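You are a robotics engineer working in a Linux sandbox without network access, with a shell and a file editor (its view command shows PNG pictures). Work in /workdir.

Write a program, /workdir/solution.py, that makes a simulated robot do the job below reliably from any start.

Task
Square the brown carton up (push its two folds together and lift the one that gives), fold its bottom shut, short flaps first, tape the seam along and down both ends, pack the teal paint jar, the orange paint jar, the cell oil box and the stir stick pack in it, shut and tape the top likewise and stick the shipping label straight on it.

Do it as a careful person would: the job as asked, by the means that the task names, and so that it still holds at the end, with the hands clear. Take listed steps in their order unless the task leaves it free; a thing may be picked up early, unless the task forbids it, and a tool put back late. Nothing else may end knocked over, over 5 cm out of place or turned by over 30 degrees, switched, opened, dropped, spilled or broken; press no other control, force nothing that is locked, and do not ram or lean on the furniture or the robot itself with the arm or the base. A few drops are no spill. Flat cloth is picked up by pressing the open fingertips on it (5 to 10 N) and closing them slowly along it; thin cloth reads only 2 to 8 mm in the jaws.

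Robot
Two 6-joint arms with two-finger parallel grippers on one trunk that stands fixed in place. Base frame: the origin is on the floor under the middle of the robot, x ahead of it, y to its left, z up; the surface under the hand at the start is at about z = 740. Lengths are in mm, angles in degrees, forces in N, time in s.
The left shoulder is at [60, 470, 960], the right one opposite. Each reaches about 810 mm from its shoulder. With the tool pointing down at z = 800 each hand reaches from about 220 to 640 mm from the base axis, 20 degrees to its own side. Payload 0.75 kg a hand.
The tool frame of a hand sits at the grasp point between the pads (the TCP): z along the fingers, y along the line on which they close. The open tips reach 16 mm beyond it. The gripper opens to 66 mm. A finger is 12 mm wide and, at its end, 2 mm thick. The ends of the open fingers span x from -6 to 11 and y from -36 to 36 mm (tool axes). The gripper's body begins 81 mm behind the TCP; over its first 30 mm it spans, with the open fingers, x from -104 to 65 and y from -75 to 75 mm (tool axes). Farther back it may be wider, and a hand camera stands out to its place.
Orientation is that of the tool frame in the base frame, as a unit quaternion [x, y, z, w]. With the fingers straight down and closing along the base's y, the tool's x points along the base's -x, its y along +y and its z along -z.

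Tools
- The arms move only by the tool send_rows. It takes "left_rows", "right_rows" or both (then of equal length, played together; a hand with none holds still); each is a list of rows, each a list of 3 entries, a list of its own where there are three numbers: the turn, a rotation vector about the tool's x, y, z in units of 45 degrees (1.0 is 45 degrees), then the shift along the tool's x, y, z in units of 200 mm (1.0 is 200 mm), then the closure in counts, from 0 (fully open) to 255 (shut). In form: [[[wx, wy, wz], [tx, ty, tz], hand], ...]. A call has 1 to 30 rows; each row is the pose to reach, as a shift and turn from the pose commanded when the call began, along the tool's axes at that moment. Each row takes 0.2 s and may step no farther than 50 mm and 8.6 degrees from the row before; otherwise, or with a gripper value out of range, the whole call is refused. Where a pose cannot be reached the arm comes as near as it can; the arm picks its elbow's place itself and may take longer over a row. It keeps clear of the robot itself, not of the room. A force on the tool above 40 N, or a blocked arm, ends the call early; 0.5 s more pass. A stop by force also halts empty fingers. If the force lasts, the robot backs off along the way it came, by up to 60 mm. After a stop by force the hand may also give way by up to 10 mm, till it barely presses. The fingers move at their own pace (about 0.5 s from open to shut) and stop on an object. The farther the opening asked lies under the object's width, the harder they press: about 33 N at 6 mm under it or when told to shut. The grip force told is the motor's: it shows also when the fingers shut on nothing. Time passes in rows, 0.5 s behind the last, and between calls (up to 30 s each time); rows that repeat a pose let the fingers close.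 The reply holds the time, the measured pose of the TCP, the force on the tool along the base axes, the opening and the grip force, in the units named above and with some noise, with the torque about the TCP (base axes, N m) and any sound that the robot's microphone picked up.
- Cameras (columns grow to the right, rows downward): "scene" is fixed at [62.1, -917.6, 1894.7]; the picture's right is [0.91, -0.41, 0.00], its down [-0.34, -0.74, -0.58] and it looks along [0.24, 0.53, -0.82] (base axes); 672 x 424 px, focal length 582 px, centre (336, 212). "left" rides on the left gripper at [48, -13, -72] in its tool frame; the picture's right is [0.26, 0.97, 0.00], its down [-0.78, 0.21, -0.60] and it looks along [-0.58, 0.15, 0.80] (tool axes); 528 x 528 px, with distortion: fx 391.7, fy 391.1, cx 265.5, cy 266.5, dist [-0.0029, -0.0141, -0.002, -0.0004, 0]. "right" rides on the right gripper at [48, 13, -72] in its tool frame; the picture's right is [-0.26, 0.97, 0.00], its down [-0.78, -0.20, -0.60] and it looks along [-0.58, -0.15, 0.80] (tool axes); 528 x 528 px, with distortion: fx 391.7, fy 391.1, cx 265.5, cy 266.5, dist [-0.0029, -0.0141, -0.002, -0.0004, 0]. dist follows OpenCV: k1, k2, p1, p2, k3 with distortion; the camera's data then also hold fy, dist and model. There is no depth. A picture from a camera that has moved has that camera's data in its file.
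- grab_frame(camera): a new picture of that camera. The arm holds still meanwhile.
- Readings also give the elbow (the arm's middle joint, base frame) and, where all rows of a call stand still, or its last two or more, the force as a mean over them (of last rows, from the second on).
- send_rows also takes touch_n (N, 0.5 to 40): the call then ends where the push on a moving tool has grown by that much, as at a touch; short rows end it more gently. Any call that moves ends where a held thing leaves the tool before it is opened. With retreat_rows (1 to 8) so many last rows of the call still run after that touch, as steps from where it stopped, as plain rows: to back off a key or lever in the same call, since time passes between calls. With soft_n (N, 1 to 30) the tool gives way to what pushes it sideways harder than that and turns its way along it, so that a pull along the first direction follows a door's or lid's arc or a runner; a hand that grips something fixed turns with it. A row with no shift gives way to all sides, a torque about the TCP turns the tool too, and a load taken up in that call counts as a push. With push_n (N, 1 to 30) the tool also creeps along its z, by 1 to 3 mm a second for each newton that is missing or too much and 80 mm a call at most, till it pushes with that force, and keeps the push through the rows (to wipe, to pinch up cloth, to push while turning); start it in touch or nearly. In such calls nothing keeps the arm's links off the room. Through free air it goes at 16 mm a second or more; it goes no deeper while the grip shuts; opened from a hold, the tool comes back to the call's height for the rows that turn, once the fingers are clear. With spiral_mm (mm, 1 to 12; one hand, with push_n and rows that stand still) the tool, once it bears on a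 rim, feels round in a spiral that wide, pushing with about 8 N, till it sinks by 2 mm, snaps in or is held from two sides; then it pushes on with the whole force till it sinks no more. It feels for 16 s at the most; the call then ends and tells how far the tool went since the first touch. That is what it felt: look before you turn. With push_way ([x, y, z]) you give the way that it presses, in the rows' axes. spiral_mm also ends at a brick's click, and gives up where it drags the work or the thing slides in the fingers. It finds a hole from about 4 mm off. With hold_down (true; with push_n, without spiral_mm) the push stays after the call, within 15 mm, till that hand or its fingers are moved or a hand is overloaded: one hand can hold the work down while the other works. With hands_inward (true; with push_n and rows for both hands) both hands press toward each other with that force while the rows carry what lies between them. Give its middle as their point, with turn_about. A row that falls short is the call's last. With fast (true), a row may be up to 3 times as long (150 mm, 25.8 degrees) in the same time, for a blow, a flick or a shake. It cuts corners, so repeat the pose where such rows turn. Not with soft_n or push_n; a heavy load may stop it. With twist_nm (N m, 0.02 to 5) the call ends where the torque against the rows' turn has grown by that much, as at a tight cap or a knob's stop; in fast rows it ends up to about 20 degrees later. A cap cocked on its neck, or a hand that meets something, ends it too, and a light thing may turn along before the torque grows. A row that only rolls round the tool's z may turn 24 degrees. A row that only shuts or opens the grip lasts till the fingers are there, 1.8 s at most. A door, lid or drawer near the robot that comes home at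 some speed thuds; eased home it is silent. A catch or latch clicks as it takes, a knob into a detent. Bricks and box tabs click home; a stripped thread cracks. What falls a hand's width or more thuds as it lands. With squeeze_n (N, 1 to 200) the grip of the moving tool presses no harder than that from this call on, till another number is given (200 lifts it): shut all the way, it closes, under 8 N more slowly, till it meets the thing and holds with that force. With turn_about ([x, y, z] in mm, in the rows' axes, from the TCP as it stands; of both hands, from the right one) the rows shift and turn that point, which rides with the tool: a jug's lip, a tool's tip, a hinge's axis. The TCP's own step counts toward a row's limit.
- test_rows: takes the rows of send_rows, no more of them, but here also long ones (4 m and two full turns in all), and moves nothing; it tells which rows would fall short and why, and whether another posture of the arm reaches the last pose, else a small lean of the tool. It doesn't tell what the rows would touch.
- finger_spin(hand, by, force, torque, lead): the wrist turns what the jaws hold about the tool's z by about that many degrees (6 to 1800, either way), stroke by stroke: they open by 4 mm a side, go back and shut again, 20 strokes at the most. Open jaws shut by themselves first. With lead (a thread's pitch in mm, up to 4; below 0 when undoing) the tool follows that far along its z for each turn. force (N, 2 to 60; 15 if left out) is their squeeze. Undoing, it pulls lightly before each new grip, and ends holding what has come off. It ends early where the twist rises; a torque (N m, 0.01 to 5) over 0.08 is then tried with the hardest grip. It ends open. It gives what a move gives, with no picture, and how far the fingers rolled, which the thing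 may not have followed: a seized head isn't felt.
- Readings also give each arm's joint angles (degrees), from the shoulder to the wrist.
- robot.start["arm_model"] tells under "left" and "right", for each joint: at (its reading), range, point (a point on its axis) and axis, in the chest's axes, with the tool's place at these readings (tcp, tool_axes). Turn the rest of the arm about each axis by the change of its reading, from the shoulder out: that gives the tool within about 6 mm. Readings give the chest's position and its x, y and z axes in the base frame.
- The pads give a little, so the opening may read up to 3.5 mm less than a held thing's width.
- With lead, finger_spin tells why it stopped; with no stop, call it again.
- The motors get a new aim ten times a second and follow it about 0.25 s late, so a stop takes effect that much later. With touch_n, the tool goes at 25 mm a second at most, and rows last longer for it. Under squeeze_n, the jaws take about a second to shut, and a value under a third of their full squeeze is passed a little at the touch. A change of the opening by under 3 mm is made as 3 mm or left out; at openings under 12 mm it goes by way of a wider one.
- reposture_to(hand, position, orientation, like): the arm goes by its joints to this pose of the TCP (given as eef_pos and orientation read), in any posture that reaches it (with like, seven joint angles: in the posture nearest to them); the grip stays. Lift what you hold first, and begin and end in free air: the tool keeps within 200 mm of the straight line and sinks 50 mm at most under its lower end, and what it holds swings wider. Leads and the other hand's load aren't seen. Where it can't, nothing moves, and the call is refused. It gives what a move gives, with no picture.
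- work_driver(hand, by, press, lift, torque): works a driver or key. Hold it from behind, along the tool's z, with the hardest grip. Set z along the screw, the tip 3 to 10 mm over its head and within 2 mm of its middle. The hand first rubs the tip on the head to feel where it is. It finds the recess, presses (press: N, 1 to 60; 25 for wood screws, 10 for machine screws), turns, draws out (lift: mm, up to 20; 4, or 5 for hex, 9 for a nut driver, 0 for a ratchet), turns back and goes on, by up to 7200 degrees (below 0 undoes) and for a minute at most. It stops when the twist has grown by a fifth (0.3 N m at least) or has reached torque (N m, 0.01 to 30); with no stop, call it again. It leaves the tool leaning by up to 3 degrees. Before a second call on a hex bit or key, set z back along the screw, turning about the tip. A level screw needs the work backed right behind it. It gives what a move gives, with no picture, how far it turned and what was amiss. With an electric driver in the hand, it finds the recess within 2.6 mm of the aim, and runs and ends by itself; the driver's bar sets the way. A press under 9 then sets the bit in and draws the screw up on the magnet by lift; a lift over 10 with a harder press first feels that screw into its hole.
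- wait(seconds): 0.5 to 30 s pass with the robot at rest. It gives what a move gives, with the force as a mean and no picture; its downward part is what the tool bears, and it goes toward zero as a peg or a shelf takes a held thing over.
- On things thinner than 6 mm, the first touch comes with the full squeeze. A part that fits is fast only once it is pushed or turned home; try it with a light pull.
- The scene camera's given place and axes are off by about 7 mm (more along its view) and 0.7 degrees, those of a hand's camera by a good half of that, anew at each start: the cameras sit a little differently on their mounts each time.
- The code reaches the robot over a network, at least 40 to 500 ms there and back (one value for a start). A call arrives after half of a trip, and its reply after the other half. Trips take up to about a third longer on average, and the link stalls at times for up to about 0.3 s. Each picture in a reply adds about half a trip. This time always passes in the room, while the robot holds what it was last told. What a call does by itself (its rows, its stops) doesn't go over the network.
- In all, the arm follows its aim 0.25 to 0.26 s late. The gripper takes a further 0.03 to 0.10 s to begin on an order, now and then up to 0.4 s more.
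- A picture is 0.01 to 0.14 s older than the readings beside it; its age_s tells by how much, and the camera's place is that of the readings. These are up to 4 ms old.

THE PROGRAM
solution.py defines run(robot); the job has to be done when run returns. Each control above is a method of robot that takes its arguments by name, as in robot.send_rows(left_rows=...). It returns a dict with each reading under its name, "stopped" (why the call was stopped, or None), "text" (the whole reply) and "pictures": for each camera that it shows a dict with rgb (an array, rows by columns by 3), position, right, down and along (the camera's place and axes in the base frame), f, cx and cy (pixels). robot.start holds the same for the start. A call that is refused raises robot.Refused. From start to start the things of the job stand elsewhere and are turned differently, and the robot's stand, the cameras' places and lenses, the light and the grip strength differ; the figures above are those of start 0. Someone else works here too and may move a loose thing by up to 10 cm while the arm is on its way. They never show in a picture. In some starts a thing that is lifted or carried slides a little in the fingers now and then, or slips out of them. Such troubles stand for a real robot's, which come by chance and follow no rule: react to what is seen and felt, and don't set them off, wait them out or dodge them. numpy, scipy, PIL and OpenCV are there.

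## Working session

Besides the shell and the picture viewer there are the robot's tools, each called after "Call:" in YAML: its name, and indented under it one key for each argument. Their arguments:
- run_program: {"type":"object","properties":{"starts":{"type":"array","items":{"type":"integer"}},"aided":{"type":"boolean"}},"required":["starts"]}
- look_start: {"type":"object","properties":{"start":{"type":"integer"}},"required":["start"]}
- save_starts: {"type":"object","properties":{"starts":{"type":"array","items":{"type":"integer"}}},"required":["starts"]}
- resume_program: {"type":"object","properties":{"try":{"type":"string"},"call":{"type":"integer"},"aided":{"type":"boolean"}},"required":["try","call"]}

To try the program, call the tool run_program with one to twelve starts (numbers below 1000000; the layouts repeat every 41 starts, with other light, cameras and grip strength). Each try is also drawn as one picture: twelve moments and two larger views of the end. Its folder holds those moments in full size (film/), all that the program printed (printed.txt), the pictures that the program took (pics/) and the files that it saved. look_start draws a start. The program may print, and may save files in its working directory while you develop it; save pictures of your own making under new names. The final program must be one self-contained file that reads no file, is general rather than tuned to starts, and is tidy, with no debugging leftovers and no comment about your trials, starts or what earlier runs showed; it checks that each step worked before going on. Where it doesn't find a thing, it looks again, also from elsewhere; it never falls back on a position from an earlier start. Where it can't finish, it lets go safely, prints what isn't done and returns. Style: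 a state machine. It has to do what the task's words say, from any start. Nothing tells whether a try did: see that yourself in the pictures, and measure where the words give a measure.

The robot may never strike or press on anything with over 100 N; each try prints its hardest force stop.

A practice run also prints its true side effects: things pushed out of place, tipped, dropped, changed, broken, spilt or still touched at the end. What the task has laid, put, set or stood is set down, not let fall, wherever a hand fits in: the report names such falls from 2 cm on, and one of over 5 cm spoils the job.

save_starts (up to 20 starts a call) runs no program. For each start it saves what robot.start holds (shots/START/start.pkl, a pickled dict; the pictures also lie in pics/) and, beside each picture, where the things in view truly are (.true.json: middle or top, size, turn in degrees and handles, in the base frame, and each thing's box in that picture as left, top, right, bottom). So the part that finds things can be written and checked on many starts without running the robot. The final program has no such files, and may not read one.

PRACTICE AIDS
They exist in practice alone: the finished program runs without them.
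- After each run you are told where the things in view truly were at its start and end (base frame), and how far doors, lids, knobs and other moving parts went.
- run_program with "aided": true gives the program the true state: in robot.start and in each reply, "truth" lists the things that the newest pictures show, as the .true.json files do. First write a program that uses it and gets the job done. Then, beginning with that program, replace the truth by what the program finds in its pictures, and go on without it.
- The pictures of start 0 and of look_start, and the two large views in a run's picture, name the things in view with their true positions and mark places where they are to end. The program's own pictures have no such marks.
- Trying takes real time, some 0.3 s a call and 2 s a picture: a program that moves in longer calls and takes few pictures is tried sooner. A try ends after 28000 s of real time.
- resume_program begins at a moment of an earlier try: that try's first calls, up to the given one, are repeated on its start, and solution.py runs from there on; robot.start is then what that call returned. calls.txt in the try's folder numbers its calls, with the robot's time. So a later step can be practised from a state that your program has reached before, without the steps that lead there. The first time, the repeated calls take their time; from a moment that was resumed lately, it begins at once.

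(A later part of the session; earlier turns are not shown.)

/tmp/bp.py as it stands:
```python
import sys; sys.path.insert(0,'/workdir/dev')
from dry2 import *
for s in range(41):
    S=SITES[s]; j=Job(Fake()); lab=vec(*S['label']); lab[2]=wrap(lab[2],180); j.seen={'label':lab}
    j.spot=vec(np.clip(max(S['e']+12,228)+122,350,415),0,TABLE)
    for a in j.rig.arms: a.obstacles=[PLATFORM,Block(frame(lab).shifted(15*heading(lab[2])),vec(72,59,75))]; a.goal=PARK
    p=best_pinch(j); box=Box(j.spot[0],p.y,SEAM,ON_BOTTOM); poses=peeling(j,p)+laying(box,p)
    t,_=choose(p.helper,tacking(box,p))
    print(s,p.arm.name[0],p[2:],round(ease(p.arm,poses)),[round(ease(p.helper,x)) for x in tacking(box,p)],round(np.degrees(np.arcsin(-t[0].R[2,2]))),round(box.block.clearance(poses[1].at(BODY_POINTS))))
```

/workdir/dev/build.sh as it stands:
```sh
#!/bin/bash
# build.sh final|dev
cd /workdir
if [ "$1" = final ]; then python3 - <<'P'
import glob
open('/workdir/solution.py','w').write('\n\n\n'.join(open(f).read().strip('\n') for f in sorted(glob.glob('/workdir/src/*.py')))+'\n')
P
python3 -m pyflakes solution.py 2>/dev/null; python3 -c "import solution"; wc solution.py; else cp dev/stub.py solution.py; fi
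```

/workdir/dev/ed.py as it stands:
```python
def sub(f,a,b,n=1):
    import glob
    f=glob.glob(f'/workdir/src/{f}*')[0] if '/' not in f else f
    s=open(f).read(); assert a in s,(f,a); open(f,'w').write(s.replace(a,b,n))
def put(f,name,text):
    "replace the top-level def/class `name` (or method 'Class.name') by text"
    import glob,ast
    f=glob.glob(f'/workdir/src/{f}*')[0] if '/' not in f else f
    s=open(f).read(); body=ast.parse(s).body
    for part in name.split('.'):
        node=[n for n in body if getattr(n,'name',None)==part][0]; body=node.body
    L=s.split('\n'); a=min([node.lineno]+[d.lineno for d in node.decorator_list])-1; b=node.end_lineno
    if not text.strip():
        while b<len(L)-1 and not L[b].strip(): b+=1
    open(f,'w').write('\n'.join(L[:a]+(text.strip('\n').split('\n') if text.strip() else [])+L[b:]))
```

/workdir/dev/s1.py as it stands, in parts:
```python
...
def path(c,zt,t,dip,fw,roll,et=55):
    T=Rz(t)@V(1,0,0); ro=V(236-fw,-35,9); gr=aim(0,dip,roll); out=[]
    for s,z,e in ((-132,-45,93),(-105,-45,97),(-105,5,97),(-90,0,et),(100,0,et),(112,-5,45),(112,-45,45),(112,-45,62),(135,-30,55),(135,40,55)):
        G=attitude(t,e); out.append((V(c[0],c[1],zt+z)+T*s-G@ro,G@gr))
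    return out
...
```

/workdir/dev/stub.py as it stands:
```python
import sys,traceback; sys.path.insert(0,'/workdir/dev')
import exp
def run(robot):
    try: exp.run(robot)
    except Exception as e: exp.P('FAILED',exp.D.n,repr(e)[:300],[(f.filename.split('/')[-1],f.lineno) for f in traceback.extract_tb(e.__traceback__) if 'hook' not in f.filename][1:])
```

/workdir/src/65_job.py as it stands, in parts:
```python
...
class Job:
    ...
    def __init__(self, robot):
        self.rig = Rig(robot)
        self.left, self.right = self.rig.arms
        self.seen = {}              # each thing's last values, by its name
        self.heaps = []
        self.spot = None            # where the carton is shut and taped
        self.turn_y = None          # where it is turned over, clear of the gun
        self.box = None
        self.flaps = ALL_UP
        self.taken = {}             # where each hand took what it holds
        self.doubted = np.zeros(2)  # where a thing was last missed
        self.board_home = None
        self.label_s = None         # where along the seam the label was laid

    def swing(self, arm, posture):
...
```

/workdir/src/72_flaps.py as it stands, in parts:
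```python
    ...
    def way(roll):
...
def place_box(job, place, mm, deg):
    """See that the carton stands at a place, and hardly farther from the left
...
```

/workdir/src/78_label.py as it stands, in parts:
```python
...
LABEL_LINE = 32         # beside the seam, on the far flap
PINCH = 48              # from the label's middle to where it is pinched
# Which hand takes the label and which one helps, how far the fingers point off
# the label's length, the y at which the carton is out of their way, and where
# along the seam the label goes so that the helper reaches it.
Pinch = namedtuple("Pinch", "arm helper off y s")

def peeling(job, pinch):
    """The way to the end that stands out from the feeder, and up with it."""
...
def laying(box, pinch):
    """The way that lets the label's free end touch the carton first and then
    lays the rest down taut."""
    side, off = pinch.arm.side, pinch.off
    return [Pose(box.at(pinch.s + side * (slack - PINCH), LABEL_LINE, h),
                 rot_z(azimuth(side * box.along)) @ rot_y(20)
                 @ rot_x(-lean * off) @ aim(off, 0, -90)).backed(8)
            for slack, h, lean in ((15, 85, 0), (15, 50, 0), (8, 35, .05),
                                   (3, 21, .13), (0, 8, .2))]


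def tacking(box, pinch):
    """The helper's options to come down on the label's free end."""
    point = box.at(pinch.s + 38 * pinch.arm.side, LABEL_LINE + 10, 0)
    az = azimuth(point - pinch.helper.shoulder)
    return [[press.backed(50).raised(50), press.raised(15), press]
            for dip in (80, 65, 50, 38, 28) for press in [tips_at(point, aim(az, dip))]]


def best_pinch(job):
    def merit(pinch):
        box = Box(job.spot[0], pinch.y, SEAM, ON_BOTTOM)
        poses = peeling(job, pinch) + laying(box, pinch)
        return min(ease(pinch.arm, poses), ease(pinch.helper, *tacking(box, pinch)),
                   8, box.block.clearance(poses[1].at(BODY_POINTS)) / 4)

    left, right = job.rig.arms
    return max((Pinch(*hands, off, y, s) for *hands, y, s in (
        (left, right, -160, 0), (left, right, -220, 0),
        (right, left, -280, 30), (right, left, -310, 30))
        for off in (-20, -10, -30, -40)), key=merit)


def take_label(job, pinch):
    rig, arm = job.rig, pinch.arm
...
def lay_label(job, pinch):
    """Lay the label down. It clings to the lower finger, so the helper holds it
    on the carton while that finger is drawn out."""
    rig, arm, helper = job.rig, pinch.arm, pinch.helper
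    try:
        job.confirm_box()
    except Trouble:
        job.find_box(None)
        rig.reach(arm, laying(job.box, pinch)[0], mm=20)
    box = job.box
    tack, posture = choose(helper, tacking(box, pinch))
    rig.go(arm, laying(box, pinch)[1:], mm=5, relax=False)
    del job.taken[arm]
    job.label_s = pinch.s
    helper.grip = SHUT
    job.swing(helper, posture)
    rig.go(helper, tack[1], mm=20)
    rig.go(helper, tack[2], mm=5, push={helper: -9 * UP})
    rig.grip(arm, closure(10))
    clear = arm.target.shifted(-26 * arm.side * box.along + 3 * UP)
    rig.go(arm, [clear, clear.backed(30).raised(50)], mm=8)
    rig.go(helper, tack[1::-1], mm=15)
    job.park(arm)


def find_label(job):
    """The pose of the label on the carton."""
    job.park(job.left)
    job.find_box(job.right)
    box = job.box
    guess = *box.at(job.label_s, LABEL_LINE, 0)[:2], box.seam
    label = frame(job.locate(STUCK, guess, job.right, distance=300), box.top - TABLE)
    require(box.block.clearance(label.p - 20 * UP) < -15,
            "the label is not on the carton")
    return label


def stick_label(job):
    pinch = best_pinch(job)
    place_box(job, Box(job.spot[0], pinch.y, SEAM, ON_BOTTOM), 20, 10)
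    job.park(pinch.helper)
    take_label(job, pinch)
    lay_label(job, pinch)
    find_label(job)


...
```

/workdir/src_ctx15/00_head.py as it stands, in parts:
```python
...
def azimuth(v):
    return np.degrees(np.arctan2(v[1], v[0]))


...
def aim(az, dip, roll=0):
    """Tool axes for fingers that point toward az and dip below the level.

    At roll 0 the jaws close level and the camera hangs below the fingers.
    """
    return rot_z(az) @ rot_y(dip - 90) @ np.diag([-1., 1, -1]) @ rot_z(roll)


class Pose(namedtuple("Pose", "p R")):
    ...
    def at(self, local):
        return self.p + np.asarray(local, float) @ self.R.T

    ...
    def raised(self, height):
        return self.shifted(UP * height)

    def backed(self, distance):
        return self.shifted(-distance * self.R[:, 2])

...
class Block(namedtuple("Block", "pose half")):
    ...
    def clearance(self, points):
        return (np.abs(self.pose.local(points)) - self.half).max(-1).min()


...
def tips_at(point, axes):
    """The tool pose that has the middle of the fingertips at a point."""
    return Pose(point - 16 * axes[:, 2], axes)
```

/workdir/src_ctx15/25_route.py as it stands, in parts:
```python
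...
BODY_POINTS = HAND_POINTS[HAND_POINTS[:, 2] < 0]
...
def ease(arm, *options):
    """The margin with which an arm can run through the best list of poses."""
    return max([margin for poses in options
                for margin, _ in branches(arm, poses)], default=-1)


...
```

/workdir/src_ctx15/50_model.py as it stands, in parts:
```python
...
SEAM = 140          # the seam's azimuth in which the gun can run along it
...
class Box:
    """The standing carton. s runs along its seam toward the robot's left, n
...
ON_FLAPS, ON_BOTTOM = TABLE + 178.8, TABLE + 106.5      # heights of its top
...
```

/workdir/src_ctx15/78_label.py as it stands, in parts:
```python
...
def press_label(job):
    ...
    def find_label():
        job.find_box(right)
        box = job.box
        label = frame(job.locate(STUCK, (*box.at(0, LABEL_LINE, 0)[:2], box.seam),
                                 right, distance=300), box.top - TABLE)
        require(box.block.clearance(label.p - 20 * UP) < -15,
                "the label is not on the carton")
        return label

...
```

```bash
cd /workdir && python3 - <<'E'
import sys; sys.path.insert(0,'dev')
from ed import *
sub('78','''# the label's length, the y at which the carton is out of their way, and where
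# along the seam the label goes so that the helper reaches it.
Pinch = namedtuple("Pinch", "arm helper off y s")''','''# the label's length, and the y at which the carton is out of their way.
Pinch = namedtuple("Pinch", "arm helper off y")''')
sub('78','pinch.s + side * (slack - PINCH)','side * (slack - PINCH)')
put('78','tacking','''
def tacking(box, pinch):
    """The helper's options to come down on the label's free end."""
    point = box.at(40 * pinch.arm.side, LABEL_LINE + 12, 0)
    az = azimuth(point - pinch.helper.shoulder)
    return [[press.backed(50).raised(50), press.raised(15), press]
            for aside, dip in ((0, 80), (0, 65), (0, 40), (15, 30), (15, 22))
            for press in [tips_at(point, aim(az + aside, dip))]]
''')
sub('78','''    return max((Pinch(*hands, off, y, s) for *hands, y, s in (
        (left, right, -160, 0), (left, right, -220, 0),
        (right, left, -280, 30), (right, left, -310, 30))
        for off in (-20, -10, -30, -40)), key=merit)''','''    return max((Pinch(*hands, off, y)
                for hands, places in (((left, right), (-160, -220)),
                                      ((right, left), (-280, -300)))
                for y in places for off in (-20, -10, -30, -40)), key=merit)''')
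sub('78','    job.label_s = pinch.s\n','')
sub('78','box.at(job.label_s, LABEL_LINE, 0)','box.at(0, LABEL_LINE, 0)')
sub('65','        self.label_s = None         # where along the seam the label was laid\n','')
E
sed -i 's/^for s in range(41):/for s in (5,12,17,20,22,24,27,34,38,39):/' /tmp/bp.py; python3 /tmp/bp.py
cat >> /tmp/bp.py <<'E'
for x,y in ((355,-280),(355,-300),(411,-280),(411,-295),(425,-295)):
    box=Box(x,y,SEAM,ON_BOTTOM); point=box.at(40,44,0); az=azimuth(point-j.left.shoulder)
    for a in (-15,-8,0,8,15): print(x,y,a,[round(ease(j.left,[pr.backed(50).raised(50),pr.raised(15),pr])) for d in (50,45,40,35,30,25,20) for pr in [tips_at(point,aim(az+a,d))]])
E
python3 /tmp/bp.py | tail -25
```

```text
5 r (-30, -280) 8 [-1, -1, 6, 8, 8] 40 54
12 l (-40, -220) 15 [49, 27, 4, 29, 25] 80 43
17 r (-30, -280) 9 [-1, -1, 7, 8, 8] 40 65
20 r (-30, -280) 9 [-1, -1, -1, -1, 2] 22 12
22 l (-30, -220) 12 [46, 28, 4, 33, 29] 80 42
24 r (-30, -280) 7 [-1, -1, 6, 8, 8] 40 42
27 l (-40, -220) 7 [49, 27, 4, 29, 25] 80 32
34 l (-30, -220) 9 [49, 26, 4, 29, 24] 80 40
38 r (-30, -280) 9 [-1, -1, -1, 1, 3] 30 15
39 r (-30, -280) 11 [-1, -1, 5, 7, 7] 40 51
355 -280 -15 [-1, -1, 4, 7, 8, 8, 8]
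355 -280 -8 [-1, 1, 6, 8, 10, 10, 9]
355 -280 0 [-1, 2, 7, 9, 10, 3, 10]
355 -280 8 [-1, 1, 6, 8, 10, 10, 9]
355 -280 15 [-1, -1, 4, 7, 8, 8, 8]
355 -300 -15 [-1, -1, -1, -1, 2, 3, 3]
355 -300 -8 [-1, -1, -1, 2, 4, 5, 5]
355 -300 0 [-1, -1, -1, 3, 5, 4, 6]
355 -300 8 [-1, -1, -1, 2, 4, 5, 5]
355 -300 15 [-1, -1, -1, -1, 2, 3, 3]
411 -280 -15 [-1, -1, -1, -1, -1, 1, 2]
411 -280 -8 [-1, -1, -1, -1, 2, 3, 4]
411 -280 0 [-1, -1, -1, 0, 3, 4, 4]
411 -280 8 [-1, -1, -1, -1, 2, 3, 4]
411 -280 15 [-1, -1, -1, -1, -1, 1, 2]
411 -295 -15 [-1, -1, -1, -1, -1, -1, -1]
411 -295 -8 [-1, -1, -1, -1, -1, -1, -1]
411 -295 0 [-1, -1, -1, -1, -1, -1, 0]
411 -295 8 [-1, -1, -1, -1, -1, -1, -1]
411 -295 15 [-1, -1, -1, -1, -1, -1, -1]
425 -295 -15 [-1, -1, -1, -1, -1, -1, -1]
425 -295 -8 [-1, -1, -1, -1, -1, -1, -1]
425 -295 0 [-1, -1, -1, -1, -1, -1, -1]
425 -295 8 [-1, -1, -1, -1, -1, -1, -1]
425 -295 15 [-1, -1, -1, -1, -1, -1, -1]
```

```bash
cd /workdir && python3 - <<'E'
import sys; sys.path.insert(0,'dev')
from ed import *
sub('78','''# the label's length, and the y at which the carton is out of their way.
Pinch = namedtuple("Pinch", "arm helper off y")''','''# the label's length, and a place for the carton that suits both hands.
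Pinch = namedtuple("Pinch", "arm helper off place")''')
put('78','tacking','''
def tacking(box, pinch):
    """The helper's options to come down on the label's free end."""
    point = box.at(41 * pinch.arm.side, LABEL_LINE + 18, 0)
    az = azimuth(point - pinch.helper.shoulder)
    return [[press.backed(50).raised(50), press.raised(15), press]
            for dip in (80, 65, 40, 31, 20)
            for press in [tips_at(point, aim(az, dip))]]
''')
put('78','best_pinch','''
def best_pinch(job):
    def merit(pinch):
        box = pinch.place
        poses = peeling(job, pinch) + laying(box, pinch)
        return min(ease(pinch.arm, poses), ease(pinch.helper, *tacking(box, pinch)),
                   8, box.block.clearance(poses[1].at(BODY_POINTS)) / 4)

    (left, right), x = job.rig.arms, job.spot[0]
    return max((Pinch(arm, helper, off, Box(x, y, SEAM, ON_BOTTOM))
                for arm, helper, x, y in (
                    (left, right, x, -160), (left, right, x, -220),
                    (right, left, max(x - 40, 350), -275))
                for off in (-20, -10, -30, -40)), key=merit)
''')
sub('78','place_box(job, Box(job.spot[0], pinch.y, SEAM, ON_BOTTOM), 20, 10)','place_box(job, pinch.place, 16, 10)')
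E
sed -i 's/box=Box(j.spot\[0\],p.y,SEAM,ON_BOTTOM)/box=p.place/; s/p\[2:\]/p.off,box.centre[:2]/' /tmp/bp.py; python3 /tmp/bp.py | head -10; dev/build.sh dev
```

```text
5 r -30 [ 350. -275.] 8 [-1, -1, 10, 10, 12] 20 54
12 l -40 [ 354. -220.] 15 [49, 27, 4, 23, 21] 80 43
17 r -30 [ 350. -275.] 9 [-1, -1, 10, 10, 12] 20 64
20 r -40 [ 371. -275.] 10 [-1, -1, 7, 10, 10] 31 44
22 l -30 [ 381. -220.] 12 [45, 29, 4, 22, 26] 80 42
24 r -30 [ 350. -275.] 7 [-1, -1, 10, 10, 12] 20 43
27 l -40 [ 354. -220.] 7 [49, 27, 4, 23, 21] 80 32
34 l -30 [ 351. -220.] 9 [49, 27, 4, 23, 21] 80 40
38 r -40 [ 362. -275.] 12 [-1, -1, 9, 11, 11] 31 16
39 r -30 [ 350. -275.] 13 [-1, -1, 10, 10, 12] 20 38
```

```bash
cd /workdir && python3 - <<'E'
import sys; sys.path.insert(0,'dev')
from ed import *
sub('78','''            for dip in (80, 65, 40, 31, 20)
            for press in''','''            for dip in (80, 65, 40, 33) for press in''')
sub('78','''    (left, right), x = job.rig.arms, job.spot[0]
    return max((Pinch(arm, helper, off, Box(x, y, SEAM, ON_BOTTOM))
                for arm, helper, x, y in (
                    (left, right, x, -160), (left, right, x, -220),
                    (right, left, max(x - 40, 350), -275))
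                for off in (-20, -10, -30, -40)), key=merit)''','''    left, right = job.rig.arms
    return max((Pinch(arm, helper, off, Box(x, y, SEAM, ON_BOTTOM))
                for arm, helper, x, ys in (
                    (left, right, job.spot[0], (-160, -220)),
                    (right, left, max(job.spot[0] - 40, 350), (-275, -290)))
                for y in ys for off in (-20, -10, -30, -40)), key=merit)''')
E
python3 /tmp/bp.py | head -10; cat dev/exp.py
```

```text
5 r -30 [ 350. -275.] 8 [-1, -1, 10, 12] 33 54
12 l -40 [ 354. -220.] 15 [49, 27, 4, 18] 80 43
17 r -30 [ 350. -275.] 9 [-1, -1, 10, 12] 33 64
20 r -40 [ 371. -275.] 10 [-1, -1, 7, 10] 33 44
22 l -30 [ 381. -220.] 12 [45, 29, 4, 18] 80 42
24 r -30 [ 350. -275.] 7 [-1, -1, 10, 12] 33 43
27 l -40 [ 354. -220.] 7 [49, 27, 4, 18] 80 32
34 l -30 [ 351. -220.] 9 [49, 27, 4, 18] 80 40
38 r -40 [ 362. -290.] 12 [-1, -1, 3, 7] 33 25
39 r -30 [ 350. -275.] 13 [-1, -1, 10, 12] 33 38
from hook import *
FIRST=None; LAST=None
def run(robot):
    j=begin(robot); D.top=True; D.tries=5
    steps(j,FIRST or getattr(j,'state','calibrate'),LAST)
```

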